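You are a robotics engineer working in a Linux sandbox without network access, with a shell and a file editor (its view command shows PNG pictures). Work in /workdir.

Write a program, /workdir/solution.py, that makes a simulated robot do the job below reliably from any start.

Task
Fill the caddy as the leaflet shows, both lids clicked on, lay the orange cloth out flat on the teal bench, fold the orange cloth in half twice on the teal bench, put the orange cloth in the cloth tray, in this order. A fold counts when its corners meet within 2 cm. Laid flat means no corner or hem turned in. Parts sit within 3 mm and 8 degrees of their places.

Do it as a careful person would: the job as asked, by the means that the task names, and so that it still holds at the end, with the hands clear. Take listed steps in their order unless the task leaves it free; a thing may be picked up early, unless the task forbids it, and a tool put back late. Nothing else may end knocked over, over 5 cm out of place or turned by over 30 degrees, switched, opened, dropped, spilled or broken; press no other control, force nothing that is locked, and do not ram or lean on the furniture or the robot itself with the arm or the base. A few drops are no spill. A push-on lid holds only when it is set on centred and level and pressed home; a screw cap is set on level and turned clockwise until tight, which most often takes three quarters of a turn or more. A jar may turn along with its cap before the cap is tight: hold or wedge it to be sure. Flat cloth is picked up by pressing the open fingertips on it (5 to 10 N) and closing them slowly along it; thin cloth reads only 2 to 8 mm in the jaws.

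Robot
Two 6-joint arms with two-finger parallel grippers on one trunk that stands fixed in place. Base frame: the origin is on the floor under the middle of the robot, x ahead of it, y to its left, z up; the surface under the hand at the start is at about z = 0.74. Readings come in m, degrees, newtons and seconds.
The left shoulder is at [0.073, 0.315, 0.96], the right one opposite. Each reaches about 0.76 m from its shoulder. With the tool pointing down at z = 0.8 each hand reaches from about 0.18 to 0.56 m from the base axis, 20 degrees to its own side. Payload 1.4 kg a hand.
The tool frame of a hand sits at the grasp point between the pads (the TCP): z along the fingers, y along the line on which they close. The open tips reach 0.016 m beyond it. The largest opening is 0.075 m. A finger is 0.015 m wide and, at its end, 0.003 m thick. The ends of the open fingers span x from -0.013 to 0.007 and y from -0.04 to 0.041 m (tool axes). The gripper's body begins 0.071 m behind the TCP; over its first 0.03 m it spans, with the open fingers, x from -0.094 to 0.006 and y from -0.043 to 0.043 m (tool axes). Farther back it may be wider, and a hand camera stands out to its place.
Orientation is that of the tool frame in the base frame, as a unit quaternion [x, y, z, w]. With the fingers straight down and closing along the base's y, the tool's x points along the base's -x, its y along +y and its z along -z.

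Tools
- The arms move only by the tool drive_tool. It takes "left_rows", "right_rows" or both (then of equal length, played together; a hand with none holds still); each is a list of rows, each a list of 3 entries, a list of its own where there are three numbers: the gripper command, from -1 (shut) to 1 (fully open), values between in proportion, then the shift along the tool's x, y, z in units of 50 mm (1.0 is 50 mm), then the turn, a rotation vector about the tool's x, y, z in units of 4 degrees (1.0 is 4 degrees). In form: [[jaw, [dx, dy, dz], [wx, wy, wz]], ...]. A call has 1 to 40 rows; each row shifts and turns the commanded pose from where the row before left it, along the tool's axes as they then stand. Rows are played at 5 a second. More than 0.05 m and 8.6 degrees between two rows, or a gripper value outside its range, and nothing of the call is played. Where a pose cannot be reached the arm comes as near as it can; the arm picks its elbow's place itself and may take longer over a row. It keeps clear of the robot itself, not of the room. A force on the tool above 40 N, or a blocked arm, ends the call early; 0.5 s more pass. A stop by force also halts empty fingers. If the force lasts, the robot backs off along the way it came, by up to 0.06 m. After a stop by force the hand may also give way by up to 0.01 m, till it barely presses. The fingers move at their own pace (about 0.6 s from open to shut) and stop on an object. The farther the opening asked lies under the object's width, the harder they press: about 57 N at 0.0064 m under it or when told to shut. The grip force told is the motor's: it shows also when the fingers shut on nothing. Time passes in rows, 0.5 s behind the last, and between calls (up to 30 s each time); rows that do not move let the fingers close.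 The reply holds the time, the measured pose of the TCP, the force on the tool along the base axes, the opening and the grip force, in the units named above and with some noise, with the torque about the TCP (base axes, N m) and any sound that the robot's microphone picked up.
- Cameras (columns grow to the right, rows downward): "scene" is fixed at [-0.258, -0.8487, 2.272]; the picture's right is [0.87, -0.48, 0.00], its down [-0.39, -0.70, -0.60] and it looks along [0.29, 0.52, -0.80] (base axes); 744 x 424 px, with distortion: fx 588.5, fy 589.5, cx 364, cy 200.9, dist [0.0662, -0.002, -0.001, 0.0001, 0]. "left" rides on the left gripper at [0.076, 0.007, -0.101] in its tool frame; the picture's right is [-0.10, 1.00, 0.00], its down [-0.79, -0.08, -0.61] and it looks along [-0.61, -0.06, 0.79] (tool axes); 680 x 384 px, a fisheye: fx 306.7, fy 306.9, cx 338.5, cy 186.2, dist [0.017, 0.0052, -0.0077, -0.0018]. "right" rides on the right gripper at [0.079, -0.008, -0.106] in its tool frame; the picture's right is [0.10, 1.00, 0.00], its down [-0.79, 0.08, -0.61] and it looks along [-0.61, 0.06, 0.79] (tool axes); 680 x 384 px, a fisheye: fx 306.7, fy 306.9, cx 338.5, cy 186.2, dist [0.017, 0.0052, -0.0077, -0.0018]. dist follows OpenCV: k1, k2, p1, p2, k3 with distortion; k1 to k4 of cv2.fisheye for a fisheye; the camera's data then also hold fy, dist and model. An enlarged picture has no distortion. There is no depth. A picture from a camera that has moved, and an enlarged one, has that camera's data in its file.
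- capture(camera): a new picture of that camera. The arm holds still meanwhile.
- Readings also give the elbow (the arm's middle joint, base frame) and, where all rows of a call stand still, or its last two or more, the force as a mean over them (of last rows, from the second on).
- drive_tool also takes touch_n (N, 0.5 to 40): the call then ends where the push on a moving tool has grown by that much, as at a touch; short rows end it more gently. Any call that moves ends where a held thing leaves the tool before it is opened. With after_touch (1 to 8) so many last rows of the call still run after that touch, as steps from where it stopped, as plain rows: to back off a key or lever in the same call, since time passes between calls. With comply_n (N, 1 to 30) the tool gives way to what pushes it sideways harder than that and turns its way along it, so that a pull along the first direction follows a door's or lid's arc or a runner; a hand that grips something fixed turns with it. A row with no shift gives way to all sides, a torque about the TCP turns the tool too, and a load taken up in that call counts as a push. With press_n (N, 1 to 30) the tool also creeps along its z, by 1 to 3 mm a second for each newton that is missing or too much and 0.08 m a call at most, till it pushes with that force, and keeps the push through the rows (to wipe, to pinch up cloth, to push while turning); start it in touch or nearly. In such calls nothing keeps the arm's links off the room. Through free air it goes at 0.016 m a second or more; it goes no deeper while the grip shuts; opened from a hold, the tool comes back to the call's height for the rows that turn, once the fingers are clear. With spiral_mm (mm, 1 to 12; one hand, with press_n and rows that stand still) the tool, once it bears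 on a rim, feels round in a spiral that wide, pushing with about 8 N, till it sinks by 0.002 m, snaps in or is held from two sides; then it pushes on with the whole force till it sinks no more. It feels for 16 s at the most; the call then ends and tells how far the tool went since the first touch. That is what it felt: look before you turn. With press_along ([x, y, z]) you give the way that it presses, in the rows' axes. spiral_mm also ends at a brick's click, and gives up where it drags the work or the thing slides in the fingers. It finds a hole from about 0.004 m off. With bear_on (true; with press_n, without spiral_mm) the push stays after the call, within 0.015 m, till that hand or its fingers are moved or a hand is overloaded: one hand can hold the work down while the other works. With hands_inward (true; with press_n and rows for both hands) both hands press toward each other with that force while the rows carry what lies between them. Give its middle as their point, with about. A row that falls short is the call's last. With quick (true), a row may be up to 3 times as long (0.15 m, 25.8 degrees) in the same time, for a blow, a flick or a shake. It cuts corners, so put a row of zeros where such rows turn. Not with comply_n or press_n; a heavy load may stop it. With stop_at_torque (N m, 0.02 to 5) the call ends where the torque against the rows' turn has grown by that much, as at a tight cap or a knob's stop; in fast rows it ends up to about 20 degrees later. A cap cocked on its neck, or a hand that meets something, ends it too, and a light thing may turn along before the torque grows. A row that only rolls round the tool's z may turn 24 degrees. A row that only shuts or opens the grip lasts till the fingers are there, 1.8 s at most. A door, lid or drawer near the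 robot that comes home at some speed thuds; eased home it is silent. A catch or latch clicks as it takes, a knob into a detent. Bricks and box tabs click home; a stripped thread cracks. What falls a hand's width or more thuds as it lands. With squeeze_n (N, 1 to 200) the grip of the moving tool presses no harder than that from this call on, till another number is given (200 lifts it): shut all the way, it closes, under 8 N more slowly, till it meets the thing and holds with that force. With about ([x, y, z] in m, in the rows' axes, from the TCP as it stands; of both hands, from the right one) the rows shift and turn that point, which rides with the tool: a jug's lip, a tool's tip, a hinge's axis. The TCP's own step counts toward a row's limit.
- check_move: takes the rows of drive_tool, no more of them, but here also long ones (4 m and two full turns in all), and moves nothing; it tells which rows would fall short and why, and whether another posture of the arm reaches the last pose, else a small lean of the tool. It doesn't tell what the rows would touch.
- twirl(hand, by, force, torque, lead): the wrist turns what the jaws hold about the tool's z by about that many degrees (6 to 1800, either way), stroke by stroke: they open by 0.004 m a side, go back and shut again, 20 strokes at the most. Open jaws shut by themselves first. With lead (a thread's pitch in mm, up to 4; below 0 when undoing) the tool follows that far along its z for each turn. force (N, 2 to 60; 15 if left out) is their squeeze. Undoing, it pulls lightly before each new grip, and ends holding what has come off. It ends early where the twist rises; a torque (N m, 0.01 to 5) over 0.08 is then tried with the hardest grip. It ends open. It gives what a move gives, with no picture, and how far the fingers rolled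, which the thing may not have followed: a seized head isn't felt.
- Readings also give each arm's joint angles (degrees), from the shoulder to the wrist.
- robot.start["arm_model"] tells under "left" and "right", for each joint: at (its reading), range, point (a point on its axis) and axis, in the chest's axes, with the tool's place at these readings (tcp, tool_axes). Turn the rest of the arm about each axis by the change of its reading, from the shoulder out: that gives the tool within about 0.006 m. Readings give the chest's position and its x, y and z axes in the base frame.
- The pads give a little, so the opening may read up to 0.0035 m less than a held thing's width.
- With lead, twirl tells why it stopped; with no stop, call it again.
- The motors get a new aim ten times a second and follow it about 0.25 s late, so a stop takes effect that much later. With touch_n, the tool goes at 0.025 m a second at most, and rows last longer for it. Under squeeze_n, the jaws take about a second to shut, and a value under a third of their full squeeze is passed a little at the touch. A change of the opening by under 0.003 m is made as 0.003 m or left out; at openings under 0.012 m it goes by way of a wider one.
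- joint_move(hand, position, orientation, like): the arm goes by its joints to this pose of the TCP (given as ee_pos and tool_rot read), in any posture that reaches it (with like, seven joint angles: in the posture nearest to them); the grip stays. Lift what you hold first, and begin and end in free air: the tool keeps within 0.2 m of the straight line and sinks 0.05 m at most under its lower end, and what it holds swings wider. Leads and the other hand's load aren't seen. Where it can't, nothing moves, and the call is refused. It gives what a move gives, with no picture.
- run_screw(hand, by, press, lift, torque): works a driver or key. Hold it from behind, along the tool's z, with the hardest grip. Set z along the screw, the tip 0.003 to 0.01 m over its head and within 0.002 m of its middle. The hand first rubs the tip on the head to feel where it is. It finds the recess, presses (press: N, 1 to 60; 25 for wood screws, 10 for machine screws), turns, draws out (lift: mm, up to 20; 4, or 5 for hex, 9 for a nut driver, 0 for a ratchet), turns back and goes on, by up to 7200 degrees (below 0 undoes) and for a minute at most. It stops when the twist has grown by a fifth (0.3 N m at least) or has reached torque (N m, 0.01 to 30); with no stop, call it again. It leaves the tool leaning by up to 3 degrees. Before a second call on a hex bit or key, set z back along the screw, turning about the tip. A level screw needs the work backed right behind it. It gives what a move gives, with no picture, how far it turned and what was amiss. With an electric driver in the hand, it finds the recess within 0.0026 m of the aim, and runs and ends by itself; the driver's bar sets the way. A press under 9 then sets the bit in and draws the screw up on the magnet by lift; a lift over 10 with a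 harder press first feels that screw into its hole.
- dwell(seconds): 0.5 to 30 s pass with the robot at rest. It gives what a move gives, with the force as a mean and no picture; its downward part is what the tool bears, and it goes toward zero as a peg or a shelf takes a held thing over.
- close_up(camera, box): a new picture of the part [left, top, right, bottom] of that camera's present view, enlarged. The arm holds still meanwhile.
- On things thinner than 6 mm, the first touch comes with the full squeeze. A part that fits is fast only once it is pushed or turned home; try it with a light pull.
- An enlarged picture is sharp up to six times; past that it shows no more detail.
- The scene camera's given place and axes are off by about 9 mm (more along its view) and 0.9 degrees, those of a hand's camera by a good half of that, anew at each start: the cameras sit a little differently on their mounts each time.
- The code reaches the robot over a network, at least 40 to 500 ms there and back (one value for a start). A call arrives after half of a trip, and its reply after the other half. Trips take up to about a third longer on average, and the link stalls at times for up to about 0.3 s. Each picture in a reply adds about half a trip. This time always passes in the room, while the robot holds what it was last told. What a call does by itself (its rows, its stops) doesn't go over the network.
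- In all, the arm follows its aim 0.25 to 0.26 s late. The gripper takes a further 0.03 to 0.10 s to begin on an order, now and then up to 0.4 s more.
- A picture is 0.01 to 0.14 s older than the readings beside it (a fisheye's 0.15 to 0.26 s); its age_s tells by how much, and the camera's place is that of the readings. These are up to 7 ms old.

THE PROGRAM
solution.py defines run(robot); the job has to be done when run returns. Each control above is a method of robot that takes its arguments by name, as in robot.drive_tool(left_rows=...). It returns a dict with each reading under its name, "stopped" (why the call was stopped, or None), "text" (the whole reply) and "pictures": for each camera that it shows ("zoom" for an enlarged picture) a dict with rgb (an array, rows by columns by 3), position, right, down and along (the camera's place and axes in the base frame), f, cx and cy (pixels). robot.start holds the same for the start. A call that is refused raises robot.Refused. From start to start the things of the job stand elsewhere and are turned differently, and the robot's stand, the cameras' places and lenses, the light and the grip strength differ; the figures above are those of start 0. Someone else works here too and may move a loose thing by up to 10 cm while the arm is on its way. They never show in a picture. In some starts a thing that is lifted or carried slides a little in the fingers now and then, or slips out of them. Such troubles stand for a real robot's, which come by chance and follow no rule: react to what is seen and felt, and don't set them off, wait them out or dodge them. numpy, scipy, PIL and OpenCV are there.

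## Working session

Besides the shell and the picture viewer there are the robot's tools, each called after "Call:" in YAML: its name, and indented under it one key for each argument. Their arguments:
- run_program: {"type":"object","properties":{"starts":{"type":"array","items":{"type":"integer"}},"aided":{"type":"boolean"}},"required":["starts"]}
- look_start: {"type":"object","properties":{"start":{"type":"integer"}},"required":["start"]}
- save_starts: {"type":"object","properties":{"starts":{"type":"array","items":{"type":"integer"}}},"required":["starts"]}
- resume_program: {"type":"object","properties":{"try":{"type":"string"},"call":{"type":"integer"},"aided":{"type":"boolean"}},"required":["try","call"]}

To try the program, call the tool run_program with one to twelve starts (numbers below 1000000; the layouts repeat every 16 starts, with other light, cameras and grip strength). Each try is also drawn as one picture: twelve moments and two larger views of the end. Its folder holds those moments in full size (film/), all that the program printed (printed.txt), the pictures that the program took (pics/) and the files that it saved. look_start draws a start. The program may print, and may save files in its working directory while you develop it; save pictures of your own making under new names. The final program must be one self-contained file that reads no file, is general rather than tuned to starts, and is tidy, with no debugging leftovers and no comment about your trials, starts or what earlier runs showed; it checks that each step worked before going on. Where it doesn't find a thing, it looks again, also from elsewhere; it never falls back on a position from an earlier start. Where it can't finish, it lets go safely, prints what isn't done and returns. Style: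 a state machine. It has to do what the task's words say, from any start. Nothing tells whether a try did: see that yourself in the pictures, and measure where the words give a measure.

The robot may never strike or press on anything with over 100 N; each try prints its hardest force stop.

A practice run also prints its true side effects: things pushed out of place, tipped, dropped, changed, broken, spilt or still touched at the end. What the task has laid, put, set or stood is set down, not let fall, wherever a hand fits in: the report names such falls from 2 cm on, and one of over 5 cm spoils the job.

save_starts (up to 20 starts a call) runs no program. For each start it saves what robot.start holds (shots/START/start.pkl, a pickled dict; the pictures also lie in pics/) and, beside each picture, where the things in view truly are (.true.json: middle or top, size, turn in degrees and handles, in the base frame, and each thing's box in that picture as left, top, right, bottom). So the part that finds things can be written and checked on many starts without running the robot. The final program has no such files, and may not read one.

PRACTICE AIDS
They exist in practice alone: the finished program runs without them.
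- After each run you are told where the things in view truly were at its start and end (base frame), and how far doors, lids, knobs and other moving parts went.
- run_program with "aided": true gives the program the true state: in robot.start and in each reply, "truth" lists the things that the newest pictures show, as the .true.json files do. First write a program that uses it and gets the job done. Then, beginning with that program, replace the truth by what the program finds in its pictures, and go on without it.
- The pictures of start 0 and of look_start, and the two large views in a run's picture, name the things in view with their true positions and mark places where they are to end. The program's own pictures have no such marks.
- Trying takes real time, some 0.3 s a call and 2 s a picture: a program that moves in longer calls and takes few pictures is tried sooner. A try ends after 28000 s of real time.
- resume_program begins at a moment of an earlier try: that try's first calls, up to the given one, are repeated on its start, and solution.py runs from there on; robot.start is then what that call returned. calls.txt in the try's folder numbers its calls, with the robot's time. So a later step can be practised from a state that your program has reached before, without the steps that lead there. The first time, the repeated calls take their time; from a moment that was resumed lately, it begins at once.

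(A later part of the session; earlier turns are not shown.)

Call:
run_program:
  starts: [226,232,200,242,196,244,248,255,146,239,155,249]
  aided: true

```text
start 226: the program crashed; ended at 0 s after 0 calls; force stops 0; side effects: none; picture: runs/110_start226/film.png
truly, at the start (base frame, m): blue pump dispenser middle [0.413, 0.322, 0.777], turned -68.0 degrees; white swab tube middle [0.389, 0.248, 0.779], turned -22.0 degrees; yellow cleaner dropper middle [0.452, 0.469, 0.785], turned -152.0 degrees; red dust blower middle [0.48, 0.157, 0.79], turned -32.0 degrees; steel dispenser lid middle [0.352, 0.42, 0.747], turned -159.0 degrees; green tube lid middle [0.309, 0.345, 0.747], turned 142.0 degrees; orange cloth middle [0.433, -0.058, 0.758], its own corners [[0.456, -0.034, 0.741], [0.484, -0.102, 0.741], [0.317, -0.062, 0.741], [0.383, 0.083, 0.742]], 31% lying open; teal bench top [0.54, 0.05, 0.74], turned -90.0 degrees; cloth tray top [0.435, -0.35, 0.744], turned -90.0 degrees; cleaning caddy middle [0.535, 0.31, 0.753], turned -90.0 degrees; cloth tray middle [0.435, -0.35, 0.752], turned -90.0 degrees; leaflet middle [0.71, 0.327, 0.873], turned -91.0 degrees
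truly, at the end (base frame, m): blue pump dispenser middle [0.413, 0.322, 0.777], turned -68.0 degrees; white swab tube middle [0.389, 0.248, 0.779], turned -22.0 degrees; yellow cleaner dropper middle [0.452, 0.469, 0.785], turned -152.0 degrees; red dust blower middle [0.48, 0.157, 0.79], turned -32.0 degrees; steel dispenser lid middle [0.352, 0.42, 0.747], turned -159.0 degrees; green tube lid middle [0.309, 0.345, 0.747], turned 142.0 degrees; orange cloth middle [0.433, -0.058, 0.758], its own corners [[0.456, -0.034, 0.741], [0.484, -0.102, 0.741], [0.317, -0.062, 0.741], [0.383, 0.083, 0.742]], 31% lying open; teal bench top [0.54, 0.05, 0.74], turned -90.0 degrees; cloth tray top [0.435, -0.35, 0.744], turned -90.0 degrees; cleaning caddy middle [0.535, 0.31, 0.753], turned -90.0 degrees; cloth tray middle [0.435, -0.35, 0.752], turned -90.0 degrees; leaflet middle [0.71, 0.327, 0.873], turned -91.0 degrees
Traceback (most recent call last):
  File "solution.py", line 2338, in run
    def run(robot): guarded(robot, work)
                                   ^^^^
NameError: name 'work' is not defined

start 232: the program crashed; ended at 0 s after 0 calls; force stops 0; side effects: none; picture: runs/110_start232/film.png
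truly, at the start (base frame, m): blue pump dispenser middle [0.388, 0.235, 0.777], turned -68.0 degrees; white swab tube middle [0.254, 0.307, 0.779], turned 134.0 degrees; yellow cleaner dropper middle [0.346, 0.366, 0.785], turned -122.0 degrees; red dust blower middle [0.467, 0.152, 0.79], turned 127.0 degrees; steel dispenser lid middle [0.299, 0.154, 0.747], turned 71.0 degrees; green tube lid middle [0.482, 0.479, 0.747], turned 112.0 degrees; orange cloth middle [0.379, -0.032, 0.758], its own corners [[0.409, -0.001, 0.741], [0.431, -0.084, 0.74], [0.26, -0.059, 0.741], [0.309, 0.101, 0.743]], 31% lying open; teal bench top [0.49, 0.05, 0.74], turned -90.0 degrees; cloth tray top [0.385, -0.35, 0.744], turned -90.0 degrees; cleaning caddy middle [0.485, 0.31, 0.753], turned -90.0 degrees; cloth tray middle [0.385, -0.35, 0.752], turned -90.0 degrees; leaflet middle [0.674, 0.42, 0.873], turned -92.0 degrees
truly, at the end (base frame, m): blue pump dispenser middle [0.388, 0.235, 0.777], turned -68.0 degrees; white swab tube middle [0.254, 0.307, 0.779], turned 134.0 degrees; yellow cleaner dropper middle [0.346, 0.366, 0.785], turned -122.0 degrees; red dust blower middle [0.467, 0.152, 0.79], turned 127.0 degrees; steel dispenser lid middle [0.299, 0.154, 0.747], turned 71.0 degrees; green tube lid middle [0.482, 0.479, 0.747], turned 112.0 degrees; orange cloth middle [0.379, -0.032, 0.758], its own corners [[0.409, -0.001, 0.741], [0.431, -0.084, 0.74], [0.26, -0.059, 0.741], [0.309, 0.101, 0.743]], 31% lying open; teal bench top [0.49, 0.05, 0.74], turned -90.0 degrees; cloth tray top [0.385, -0.35, 0.744], turned -90.0 degrees; cleaning caddy middle [0.485, 0.31, 0.753], turned -90.0 degrees; cloth tray middle [0.385, -0.35, 0.752], turned -90.0 degrees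; leaflet middle [0.674, 0.42, 0.873], turned -92.0 degrees
Traceback (most recent call last):
  File "solution.py", line 2338, in run
    def run(robot): guarded(robot, work)
                                   ^^^^
NameError: name 'work' is not defined

start 200: the program crashed; ended at 0 s after 0 calls; force stops 0; side effects: none; picture: runs/110_start200/film.png
truly, at the start (base frame, m): blue pump dispenser middle [0.388, 0.235, 0.777], turned -68.0 degrees; white swab tube middle [0.254, 0.307, 0.779], turned 134.0 degrees; yellow cleaner dropper middle [0.346, 0.366, 0.785], turned -122.0 degrees; red dust blower middle [0.467, 0.152, 0.79], turned 127.0 degrees; steel dispenser lid middle [0.299, 0.154, 0.747], turned 71.0 degrees; green tube lid middle [0.482, 0.479, 0.747], turned 112.0 degrees; orange cloth middle [0.379, -0.032, 0.758], its own corners [[0.409, -0.001, 0.741], [0.431, -0.084, 0.74], [0.26, -0.059, 0.741], [0.309, 0.101, 0.743]], 31% lying open; teal bench top [0.49, 0.05, 0.74], turned -90.0 degrees; cloth tray top [0.385, -0.35, 0.744], turned -90.0 degrees; cleaning caddy middle [0.485, 0.31, 0.753], turned -90.0 degrees; leaflet middle [0.674, 0.42, 0.873], turned -92.0 degrees; cloth tray middle [0.385, -0.35, 0.752], turned -90.0 degrees
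truly, at the end (base frame, m): blue pump dispenser middle [0.388, 0.235, 0.777], turned -68.0 degrees; white swab tube middle [0.254, 0.307, 0.779], turned 134.0 degrees; yellow cleaner dropper middle [0.346, 0.366, 0.785], turned -122.0 degrees; red dust blower middle [0.467, 0.152, 0.79], turned 127.0 degrees; steel dispenser lid middle [0.299, 0.154, 0.747], turned 71.0 degrees; green tube lid middle [0.482, 0.479, 0.747], turned 112.0 degrees; orange cloth middle [0.379, -0.032, 0.758], its own corners [[0.409, -0.001, 0.741], [0.431, -0.084, 0.74], [0.26, -0.059, 0.741], [0.309, 0.101, 0.743]], 31% lying open; teal bench top [0.49, 0.05, 0.74], turned -90.0 degrees; cloth tray top [0.385, -0.35, 0.744], turned -90.0 degrees; cleaning caddy middle [0.485, 0.31, 0.753], turned -90.0 degrees; leaflet middle [0.674, 0.42, 0.873], turned -92.0 degrees; cloth tray middle [0.385, -0.35, 0.752], turned -90.0 degrees
Traceback (most recent call last):
  File "solution.py", line 2338, in run
    def run(robot): guarded(robot, work)
                                   ^^^^
NameError: name 'work' is not defined

start 242: the program crashed; ended at 0 s after 0 calls; force stops 0; side effects: none; picture: runs/110_start242/film.png
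truly, at the start (base frame, m): blue pump dispenser middle [0.413, 0.322, 0.777], turned -68.0 degrees; white swab tube middle [0.389, 0.248, 0.779], turned -22.0 degrees; yellow cleaner dropper middle [0.452, 0.469, 0.785], turned -152.0 degrees; red dust blower middle [0.48, 0.157, 0.79], turned -32.0 degrees; steel dispenser lid middle [0.352, 0.42, 0.747], turned -159.0 degrees; green tube lid middle [0.309, 0.345, 0.747], turned 142.0 degrees; orange cloth middle [0.433, -0.058, 0.758], its own corners [[0.456, -0.034, 0.741], [0.484, -0.102, 0.741], [0.317, -0.062, 0.741], [0.383, 0.083, 0.742]], 31% lying open; teal bench top [0.54, 0.05, 0.74], turned -90.0 degrees; cloth tray top [0.435, -0.35, 0.744], turned -90.0 degrees; cloth tray middle [0.435, -0.35, 0.752], turned -90.0 degrees; cleaning caddy middle [0.535, 0.31, 0.753], turned -90.0 degrees
truly, at the end (base frame, m): blue pump dispenser middle [0.413, 0.322, 0.777], turned -68.0 degrees; white swab tube middle [0.389, 0.248, 0.779], turned -22.0 degrees; yellow cleaner dropper middle [0.452, 0.469, 0.785], turned -152.0 degrees; red dust blower middle [0.48, 0.157, 0.79], turned -32.0 degrees; steel dispenser lid middle [0.352, 0.42, 0.747], turned -159.0 degrees; green tube lid middle [0.309, 0.345, 0.747], turned 142.0 degrees; orange cloth middle [0.433, -0.058, 0.758], its own corners [[0.456, -0.034, 0.741], [0.484, -0.102, 0.741], [0.317, -0.062, 0.741], [0.383, 0.083, 0.742]], 31% lying open; teal bench top [0.54, 0.05, 0.74], turned -90.0 degrees; cloth tray top [0.435, -0.35, 0.744], turned -90.0 degrees; cloth tray middle [0.435, -0.35, 0.752], turned -90.0 degrees; cleaning caddy middle [0.535, 0.31, 0.753], turned -90.0 degrees
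Traceback (most recent call last):
  File "solution.py", line 2338, in run
    def run(robot): guarded(robot, work)
                                   ^^^^
NameError: name 'work' is not defined

start 196: the program crashed; ended at 0 s after 0 calls; force stops 0; side effects: none; picture: runs/110_start196/film.png
truly, at the start (base frame, m): blue pump dispenser middle [0.353, 0.221, 0.777], turned -99.0 degrees; white swab tube middle [0.337, 0.405, 0.779], turned -62.0 degrees; yellow cleaner dropper middle [0.336, 0.497, 0.785], turned -129.0 degrees; red dust blower middle [0.235, 0.38, 0.79], turned -4.0 degrees; steel dispenser lid middle [0.251, 0.295, 0.747], turned -146.0 degrees; green tube lid middle [0.488, 0.452, 0.747], turned 153.0 degrees; orange cloth middle [0.409, -0.073, 0.757], its own corners [[0.433, -0.067, 0.741], [0.447, -0.13, 0.74], [0.293, -0.056, 0.741], [0.367, 0.072, 0.742]], 31% lying open; teal bench top [0.49, 0.05, 0.74], turned -90.0 degrees; cloth tray top [0.385, -0.35, 0.744], turned -90.0 degrees; cleaning caddy middle [0.485, 0.31, 0.753], turned -90.0 degrees; cloth tray middle [0.385, -0.35, 0.752], turned -90.0 degrees; leaflet middle [0.649, 0.372, 0.873], turned -93.0 degrees
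truly, at the end (base frame, m): blue pump dispenser middle [0.353, 0.221, 0.777], turned -99.0 degrees; white swab tube middle [0.337, 0.405, 0.779], turned -62.0 degrees; yellow cleaner dropper middle [0.336, 0.497, 0.785], turned -129.0 degrees; red dust blower middle [0.235, 0.38, 0.79], turned -4.0 degrees; steel dispenser lid middle [0.251, 0.295, 0.747], turned -146.0 degrees; green tube lid middle [0.488, 0.452, 0.747], turned 153.0 degrees; orange cloth middle [0.409, -0.073, 0.757], its own corners [[0.433, -0.067, 0.741], [0.447, -0.13, 0.74], [0.293, -0.056, 0.741], [0.367, 0.072, 0.742]], 31% lying open; teal bench top [0.49, 0.05, 0.74], turned -90.0 degrees; cloth tray top [0.385, -0.35, 0.744], turned -90.0 degrees; cleaning caddy middle [0.485, 0.31, 0.753], turned -90.0 degrees; cloth tray middle [0.385, -0.35, 0.752], turned -90.0 degrees; leaflet middle [0.649, 0.372, 0.873], turned -93.0 degrees
Traceback (most recent call last):
  File "solution.py", line 2338, in run
    def run(robot): guarded(robot, work)
                                   ^^^^
NameError: name 'work' is not defined

start 244: the program crashed; ended at 0 s after 0 calls; force stops 0; side effects: none; picture: runs/110_start244/film.png
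truly, at the start (base frame, m): blue pump dispenser middle [0.353, 0.221, 0.777], turned -99.0 degrees; white swab tube middle [0.337, 0.405, 0.779], turned -62.0 degrees; yellow cleaner dropper middle [0.336, 0.497, 0.785], turned -129.0 degrees; red dust blower middle [0.235, 0.38, 0.79], turned -4.0 degrees; steel dispenser lid middle [0.251, 0.295, 0.747], turned -146.0 degrees; green tube lid middle [0.488, 0.452, 0.747], turned 153.0 degrees; orange cloth middle [0.409, -0.073, 0.757], its own corners [[0.433, -0.067, 0.741], [0.447, -0.13, 0.74], [0.293, -0.056, 0.741], [0.367, 0.072, 0.742]], 31% lying open; teal bench top [0.49, 0.05, 0.74], turned -90.0 degrees; cloth tray top [0.385, -0.35, 0.744], turned -90.0 degrees; cloth tray middle [0.385, -0.35, 0.752], turned -90.0 degrees; cleaning caddy middle [0.485, 0.31, 0.753], turned -90.0 degrees
truly, at the end (base frame, m): blue pump dispenser middle [0.353, 0.221, 0.777], turned -99.0 degrees; white swab tube middle [0.337, 0.405, 0.779], turned -62.0 degrees; yellow cleaner dropper middle [0.336, 0.497, 0.785], turned -129.0 degrees; red dust blower middle [0.235, 0.38, 0.79], turned -4.0 degrees; steel dispenser lid middle [0.251, 0.295, 0.747], turned -146.0 degrees; green tube lid middle [0.488, 0.452, 0.747], turned 153.0 degrees; orange cloth middle [0.409, -0.073, 0.757], its own corners [[0.433, -0.067, 0.741], [0.447, -0.13, 0.74], [0.293, -0.056, 0.741], [0.367, 0.072, 0.742]], 31% lying open; teal bench top [0.49, 0.05, 0.74], turned -90.0 degrees; cloth tray top [0.385, -0.35, 0.744], turned -90.0 degrees; cloth tray middle [0.385, -0.35, 0.752], turned -90.0 degrees; cleaning caddy middle [0.485, 0.31, 0.753], turned -90.0 degrees
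Traceback (most recent call last):
  File "solution.py", line 2338, in run
    def run(robot): guarded(robot, work)
                                   ^^^^
NameError: name 'work' is not defined

start 248: the program crashed; ended at 0 s after 0 calls; force stops 0; side effects: none; picture: runs/110_start248/film.png
truly, at the start (base frame, m): blue pump dispenser middle [0.388, 0.235, 0.777], turned -68.0 degrees; white swab tube middle [0.254, 0.307, 0.779], turned 134.0 degrees; yellow cleaner dropper middle [0.346, 0.366, 0.785], turned -122.0 degrees; red dust blower middle [0.467, 0.152, 0.79], turned 127.0 degrees; steel dispenser lid middle [0.299, 0.154, 0.747], turned 71.0 degrees; green tube lid middle [0.482, 0.479, 0.747], turned 112.0 degrees; orange cloth middle [0.379, -0.032, 0.758], its own corners [[0.409, -0.001, 0.741], [0.431, -0.084, 0.74], [0.26, -0.059, 0.741], [0.309, 0.101, 0.743]], 31% lying open; teal bench top [0.49, 0.05, 0.74], turned -90.0 degrees; cloth tray top [0.385, -0.35, 0.744], turned -90.0 degrees; cleaning caddy middle [0.485, 0.31, 0.753], turned -90.0 degrees; cloth tray middle [0.385, -0.35, 0.752], turned -90.0 degrees; leaflet middle [0.674, 0.42, 0.873], turned -92.0 degrees
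truly, at the end (base frame, m): blue pump dispenser middle [0.388, 0.235, 0.777], turned -68.0 degrees; white swab tube middle [0.254, 0.307, 0.779], turned 134.0 degrees; yellow cleaner dropper middle [0.346, 0.366, 0.785], turned -122.0 degrees; red dust blower middle [0.467, 0.152, 0.79], turned 127.0 degrees; steel dispenser lid middle [0.299, 0.154, 0.747], turned 71.0 degrees; green tube lid middle [0.482, 0.479, 0.747], turned 112.0 degrees; orange cloth middle [0.379, -0.032, 0.758], its own corners [[0.409, -0.001, 0.741], [0.431, -0.084, 0.74], [0.26, -0.059, 0.741], [0.309, 0.101, 0.743]], 31% lying open; teal bench top [0.49, 0.05, 0.74], turned -90.0 degrees; cloth tray top [0.385, -0.35, 0.744], turned -90.0 degrees; cleaning caddy middle [0.485, 0.31, 0.753], turned -90.0 degrees; cloth tray middle [0.385, -0.35, 0.752], turned -90.0 degrees; leaflet middle [0.674, 0.42, 0.873], turned -92.0 degrees
Traceback (most recent call last):
  File "solution.py", line 2338, in run
    def run(robot): guarded(robot, work)
                                   ^^^^
NameError: name 'work' is not defined

start 255: the program crashed; ended at 0 s after 0 calls; force stops 0; side effects: none; picture: runs/110_start255/film.png
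truly, at the start (base frame, m): blue pump dispenser middle [0.392, 0.356, 0.777], turned -26.0 degrees; white swab tube middle [0.351, 0.418, 0.779], turned 91.0 degrees; yellow cleaner dropper middle [0.483, 0.571, 0.785], turned 5.0 degrees; red dust blower middle [0.448, 0.204, 0.79], turned -113.0 degrees; steel dispenser lid middle [0.279, 0.338, 0.747], turned -62.0 degrees; green tube lid middle [0.328, 0.493, 0.747], turned 177.0 degrees; orange cloth middle [0.458, -0.008, 0.756], its own corners [[0.499, 0.055, 0.741], [0.535, -0.02, 0.741], [0.359, -0.071, 0.741], [0.341, 0.103, 0.743]], 34% lying open; teal bench top [0.49, 0.1, 0.74], turned -90.0 degrees; cloth tray top [0.385, -0.3, 0.744], turned -90.0 degrees; cloth tray middle [0.385, -0.3, 0.752], turned -90.0 degrees; cleaning caddy middle [0.485, 0.36, 0.753], turned -90.0 degrees
truly, at the end (base frame, m): blue pump dispenser middle [0.392, 0.356, 0.777], turned -26.0 degrees; white swab tube middle [0.351, 0.418, 0.779], turned 91.0 degrees; yellow cleaner dropper middle [0.483, 0.571, 0.785], turned 5.0 degrees; red dust blower middle [0.448, 0.204, 0.79], turned -113.0 degrees; steel dispenser lid middle [0.279, 0.338, 0.747], turned -62.0 degrees; green tube lid middle [0.328, 0.493, 0.747], turned 177.0 degrees; orange cloth middle [0.458, -0.008, 0.756], its own corners [[0.499, 0.055, 0.741], [0.535, -0.02, 0.741], [0.359, -0.071, 0.741], [0.341, 0.103, 0.743]], 34% lying open; teal bench top [0.49, 0.1, 0.74], turned -90.0 degrees; cloth tray top [0.385, -0.3, 0.744], turned -90.0 degrees; cloth tray middle [0.385, -0.3, 0.752], turned -90.0 degrees; cleaning caddy middle [0.485, 0.36, 0.753], turned -90.0 degrees
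Traceback (most recent call last):
  File "solution.py", line 2338, in run
    def run(robot): guarded(robot, work)
                                   ^^^^
NameError: name 'work' is not defined

start 146: the program crashed; ended at 0 s after 0 calls; force stops 0; side effects: none; picture: runs/110_start146/film.png
truly, at the start (base frame, m): blue pump dispenser middle [0.413, 0.322, 0.777], turned -68.0 degrees; white swab tube middle [0.389, 0.248, 0.779], turned -22.0 degrees; yellow cleaner dropper middle [0.452, 0.469, 0.785], turned -152.0 degrees; red dust blower middle [0.48, 0.157, 0.79], turned -32.0 degrees; steel dispenser lid middle [0.352, 0.42, 0.747], turned -159.0 degrees; green tube lid middle [0.309, 0.345, 0.747], turned 142.0 degrees; orange cloth middle [0.433, -0.058, 0.758], its own corners [[0.456, -0.034, 0.741], [0.484, -0.102, 0.741], [0.317, -0.062, 0.741], [0.383, 0.083, 0.742]], 31% lying open; teal bench top [0.54, 0.05, 0.74], turned -90.0 degrees; cloth tray top [0.435, -0.35, 0.744], turned -90.0 degrees; cleaning caddy middle [0.535, 0.31, 0.753], turned -90.0 degrees; leaflet middle [0.71, 0.327, 0.873], turned -91.0 degrees; cloth tray middle [0.435, -0.35, 0.752], turned -90.0 degrees
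truly, at the end (base frame, m): blue pump dispenser middle [0.413, 0.322, 0.777], turned -68.0 degrees; white swab tube middle [0.389, 0.248, 0.779], turned -22.0 degrees; yellow cleaner dropper middle [0.452, 0.469, 0.785], turned -152.0 degrees; red dust blower middle [0.48, 0.157, 0.79], turned -32.0 degrees; steel dispenser lid middle [0.352, 0.42, 0.747], turned -159.0 degrees; green tube lid middle [0.309, 0.345, 0.747], turned 142.0 degrees; orange cloth middle [0.433, -0.058, 0.758], its own corners [[0.456, -0.034, 0.741], [0.484, -0.102, 0.741], [0.317, -0.062, 0.741], [0.383, 0.083, 0.742]], 31% lying open; teal bench top [0.54, 0.05, 0.74], turned -90.0 degrees; cloth tray top [0.435, -0.35, 0.744], turned -90.0 degrees; cleaning caddy middle [0.535, 0.31, 0.753], turned -90.0 degrees; leaflet middle [0.71, 0.327, 0.873], turned -91.0 degrees; cloth tray middle [0.435, -0.35, 0.752], turned -90.0 degrees
Traceback (most recent call last):
  File "solution.py", line 2338, in run
    def run(robot): guarded(robot, work)
                                   ^^^^
NameError: name 'work' is not defined

start 239: the program crashed; ended at 0 s after 0 calls; force stops 0; side effects: none; picture: runs/110_start239/film.png
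truly, at the start (base frame, m): blue pump dispenser middle [0.392, 0.356, 0.777], turned -26.0 degrees; white swab tube middle [0.351, 0.418, 0.779], turned 91.0 degrees; yellow cleaner dropper middle [0.483, 0.571, 0.785], turned 5.0 degrees; red dust blower middle [0.448, 0.204, 0.79], turned -113.0 degrees; steel dispenser lid middle [0.279, 0.338, 0.747], turned -62.0 degrees; green tube lid middle [0.328, 0.493, 0.747], turned 177.0 degrees; orange cloth middle [0.458, -0.008, 0.756], its own corners [[0.499, 0.055, 0.741], [0.535, -0.02, 0.741], [0.359, -0.071, 0.741], [0.341, 0.103, 0.743]], 34% lying open; teal bench top [0.49, 0.1, 0.74], turned -90.0 degrees; cloth tray top [0.385, -0.3, 0.744], turned -90.0 degrees; cleaning caddy middle [0.485, 0.36, 0.753], turned -90.0 degrees; cloth tray middle [0.385, -0.3, 0.752], turned -90.0 degrees
truly, at the end (base frame, m): blue pump dispenser middle [0.392, 0.356, 0.777], turned -26.0 degrees; white swab tube middle [0.351, 0.418, 0.779], turned 91.0 degrees; yellow cleaner dropper middle [0.483, 0.571, 0.785], turned 5.0 degrees; red dust blower middle [0.448, 0.204, 0.79], turned -113.0 degrees; steel dispenser lid middle [0.279, 0.338, 0.747], turned -62.0 degrees; green tube lid middle [0.328, 0.493, 0.747], turned 177.0 degrees; orange cloth middle [0.458, -0.008, 0.756], its own corners [[0.499, 0.055, 0.741], [0.535, -0.02, 0.741], [0.359, -0.071, 0.741], [0.341, 0.103, 0.743]], 34% lying open; teal bench top [0.49, 0.1, 0.74], turned -90.0 degrees; cloth tray top [0.385, -0.3, 0.744], turned -90.0 degrees; cleaning caddy middle [0.485, 0.36, 0.753], turned -90.0 degrees; cloth tray middle [0.385, -0.3, 0.752], turned -90.0 degrees
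Traceback (most recent call last):
  File "solution.py", line 2338, in run
    def run(robot): guarded(robot, work)
                                   ^^^^
NameError: name 'work' is not defined

start 155: the program crashed; ended at 0 s after 0 calls; force stops 0; side effects: none; picture: runs/110_start155/film.png
truly, at the start (base frame, m): blue pump dispenser middle [0.545, 0.06, 0.777], turned -75.0 degrees; white swab tube middle [0.31, 0.456, 0.779], turned 114.0 degrees; yellow cleaner dropper middle [0.439, 0.453, 0.785], turned -34.0 degrees; red dust blower middle [0.353, 0.261, 0.79], turned 157.0 degrees; steel dispenser lid middle [0.6, 0.155, 0.747], turned -128.0 degrees; green tube lid middle [0.42, 0.24, 0.747], turned -173.0 degrees; orange cloth middle [0.456, -0.045, 0.758], its own corners [[0.481, -0.027, 0.743], [0.493, -0.098, 0.741], [0.345, -0.031, 0.741], [0.421, 0.104, 0.742]], 32% lying open; teal bench top [0.54, 0.05, 0.74], turned -90.0 degrees; cloth tray top [0.435, -0.35, 0.744], turned -90.0 degrees; cloth tray middle [0.435, -0.35, 0.752], turned -90.0 degrees; cleaning caddy middle [0.535, 0.31, 0.753], turned -90.0 degrees
truly, at the end (base frame, m): blue pump dispenser middle [0.545, 0.06, 0.777], turned -75.0 degrees; white swab tube middle [0.31, 0.456, 0.779], turned 114.0 degrees; yellow cleaner dropper middle [0.439, 0.453, 0.785], turned -34.0 degrees; red dust blower middle [0.353, 0.261, 0.79], turned 157.0 degrees; steel dispenser lid middle [0.6, 0.155, 0.747], turned -128.0 degrees; green tube lid middle [0.42, 0.24, 0.747], turned -173.0 degrees; orange cloth middle [0.456, -0.045, 0.758], its own corners [[0.481, -0.027, 0.743], [0.493, -0.098, 0.741], [0.345, -0.031, 0.741], [0.421, 0.104, 0.742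]], 32% lying open; teal bench top [0.54, 0.05, 0.74], turned -90.0 degrees; cloth tray top [0.435, -0.35, 0.744], turned -90.0 degrees; cloth tray middle [0.435, -0.35, 0.752], turned -90.0 degrees; cleaning caddy middle [0.535, 0.31, 0.753], turned -90.0 degrees
Traceback (most recent call last):
  File "solution.py", line 2338, in run
    def run(robot): guarded(robot, work)
                                   ^^^^
NameError: name 'work' is not defined

start 249: the program crashed; ended at 0 s after 0 calls; force stops 0; side effects: none; picture: runs/110_start249/film.png
truly, at the start (base frame, m): blue pump dispenser middle [0.419, 0.514, 0.777], turned 38.0 degrees; white swab tube middle [0.364, 0.417, 0.779], turned 110.0 degrees; yellow cleaner dropper middle [0.381, 0.652, 0.785], turned 176.0 degrees; red dust blower middle [0.457, 0.261, 0.79], turned 120.0 degrees; steel dispenser lid middle [0.513, 0.63, 0.747], turned -21.0 degrees; green tube lid middle [0.442, 0.333, 0.747], turned -107.0 degrees; orange cloth middle [0.478, 0.11, 0.759], its own corners [[0.499, 0.149, 0.741], [0.555, 0.091, 0.74], [0.4, 0.015, 0.741], [0.365, 0.199, 0.742]], 30% lying open; teal bench top [0.54, 0.2, 0.74], turned -90.0 degrees; cloth tray top [0.435, -0.2, 0.744], turned -90.0 degrees; cloth tray middle [0.435, -0.2, 0.752], turned -90.0 degrees; cleaning caddy middle [0.535, 0.46, 0.753], turned -90.0 degrees
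truly, at the end (base frame, m): blue pump dispenser middle [0.419, 0.514, 0.777], turned 38.0 degrees; white swab tube middle [0.364, 0.417, 0.779], turned 110.0 degrees; yellow cleaner dropper middle [0.381, 0.652, 0.785], turned 176.0 degrees; red dust blower middle [0.457, 0.261, 0.79], turned 120.0 degrees; steel dispenser lid middle [0.513, 0.63, 0.747], turned -21.0 degrees; green tube lid middle [0.442, 0.333, 0.747], turned -107.0 degrees; orange cloth middle [0.478, 0.11, 0.759], its own corners [[0.499, 0.149, 0.741], [0.555, 0.091, 0.74], [0.4, 0.015, 0.741], [0.365, 0.199, 0.742]], 30% lying open; teal bench top [0.54, 0.2, 0.74], turned -90.0 degrees; cloth tray top [0.435, -0.2, 0.744], turned -90.0 degrees; cloth tray middle [0.435, -0.2, 0.752], turned -90.0 degrees; cleaning caddy middle [0.535, 0.46, 0.753], turned -90.0 degrees
Traceback (most recent call last):
  File "solution.py", line 2338, in run
    def run(robot): guarded(robot, work)
                                   ^^^^
NameError: name 'work' is not defined
```

```bash
cd /workdir/src; wc -l dbg.py x0.py; tail -5 x0.py | cut -c1-150; ls -la *.py *.txt | head -40; ls ../runs/109_start196/ | head -20; ls -la ../dev/*.sh; cat ../dev/dry.sh
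```

```text
  51 dbg.py
  33 x0.py
  84 total
        for a in m.arms.values(): a.jaw=a.width*(a.width>.005); a.astray=True; m.regain(a)
        return m
    if RESUME: return restore('/workdir/runs/%s.pkl'%RESUME)
    m=Hands(robot); m.variant=layout(robot); m.stage=0; m.calibrate()
    m.truth={**{t['name']:t for t in robot.start['truth'] if 'centre' in t},**m.truth}; checkpoint(m); return m
-rw-r--r-- 1 agent agent  2752 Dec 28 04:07 dbg.py
-rw-r--r-- 1 agent agent 10321 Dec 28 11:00 old5k.txt
-rw-r--r-- 1 agent agent 15245 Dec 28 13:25 old6_107.txt
-rw-r--r-- 1 agent agent 10896 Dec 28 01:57 old7.txt
-rw-r--r-- 1 agent agent 23860 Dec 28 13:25 old7_107.txt
-rw-r--r-- 1 agent agent 24902 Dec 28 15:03 old7_109.txt
-rw-r--r-- 1 agent agent  7390 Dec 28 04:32 old7b.txt
-rw-r--r-- 1 agent agent  3252 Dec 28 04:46 old7c.txt
-rw-r--r-- 1 agent agent  3415 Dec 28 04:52 old7d.txt
-rw-r--r-- 1 agent agent  3721 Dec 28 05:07 old7e.txt
-rw-r--r-- 1 agent agent  2339 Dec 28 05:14 old7f.txt
-rw-r--r-- 1 agent agent 15484 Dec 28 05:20 old7g.txt
-rw-r--r-- 1 agent agent 15222 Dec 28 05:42 old7h.txt
-rw-r--r-- 1 agent agent 17147 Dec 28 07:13 old7i.txt
-rw-r--r-- 1 agent agent 18244 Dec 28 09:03 old7j.txt
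-rw-r--r-- 1 agent agent 19574 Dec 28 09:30 old7k.txt
-rw-r--r-- 1 agent agent 21771 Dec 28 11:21 old7l.txt
-rw-r--r-- 1 agent agent  7932 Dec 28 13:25 old8_107.txt
-rw-r--r-- 1 agent agent  8051 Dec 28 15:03 old8_109.txt
-rw-r--r-- 1 agent agent  7423 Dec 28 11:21 old8a.txt
-rw-r--r-- 1 agent agent  3928 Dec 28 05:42 p0_head.py
-rw-r--r-- 1 agent agent 19572 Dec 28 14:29 p1_arm.py
-rw-r--r-- 1 agent agent  9572 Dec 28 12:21 p2_picture.py
-rw-r--r-- 1 agent agent 12197 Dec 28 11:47 p3_survey.py
-rw-r--r-- 1 agent agent 13737 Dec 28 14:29 p4_hands.py
-rw-r--r-- 1 agent agent 10624 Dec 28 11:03 p5_parts.py
-rw-r--r-- 1 agent agent 15479 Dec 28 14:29 p6_caddy.py
-rw-r--r-- 1 agent agent 25559 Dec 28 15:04 p7_cloth.py
-rw-r--r-- 1 agent agent  8432 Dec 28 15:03 p8_job.py
-rw-r--r-- 1 agent agent  1182 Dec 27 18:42 t1.py
-rw-r--r-- 1 agent agent  1068 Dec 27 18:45 t2.py
-rw-r--r-- 1 agent agent  1283 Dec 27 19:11 t3.py
-rw-r--r-- 1 agent agent  2261 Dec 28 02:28 x0.py
-rw-r--r-- 1 agent agent   507 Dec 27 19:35 x1.py
-rw-r--r-- 1 agent agent  1018 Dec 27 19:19 x2.py
-rw-r--r-- 1 agent agent  9909 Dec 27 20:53 x3.py
-rw-r--r-- 1 agent agent  2176 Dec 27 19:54 x4.py
-rw-r--r-- 1 agent agent   365 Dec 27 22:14 x5.py
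-rw-r--r-- 1 agent agent  1341 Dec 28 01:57 x6.py
-rw-r--r-- 1 agent agent  1738 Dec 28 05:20 x7.py
calls.txt
ck102.pkl
ck120.pkl
ck137.pkl
ck158.pkl
ck173.pkl
ck203.pkl
ck228.pkl
ck251.pkl
ck273.pkl
ck30.pkl
ck38.pkl
ck61.pkl
ck86.pkl
film
film.png
log.pkl
pics
printed.txt
say.txt
-rw-r--r-- 1 agent agent 581 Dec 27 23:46 ../dev/cv.sh
-rw-r--r-- 1 agent agent 256 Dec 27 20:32 ../dev/dry.sh
-rw-r--r-- 1 agent agent 383 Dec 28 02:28 ../dev/dryc.sh
-rw-r--r-- 1 agent agent 410 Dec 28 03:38 ../dev/ins.sh
-rw-r--r-- 1 agent agent 515 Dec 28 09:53 ../dev/s3.sh
-rw-r--r-- 1 agent agent 307 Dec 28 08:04 ../dev/ss.sh
-rw-r--r-- 1 agent agent 226 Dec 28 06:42 ../dev/sum.sh
for k in "$@"; do b=$((k%16)); n=$(ls ../runs/018_start$b/ck* | grep -o 'ck[0-9]*' | tr -d ck); echo "== $k"; K=$k python3 fake.py 018_start$b $n v | grep -E "${G:-EXC|calls|UNRE|pinch}" | cut -c1-${W:-60} | awk '{printf "%s | ", $0} END {print ""}'; done
```

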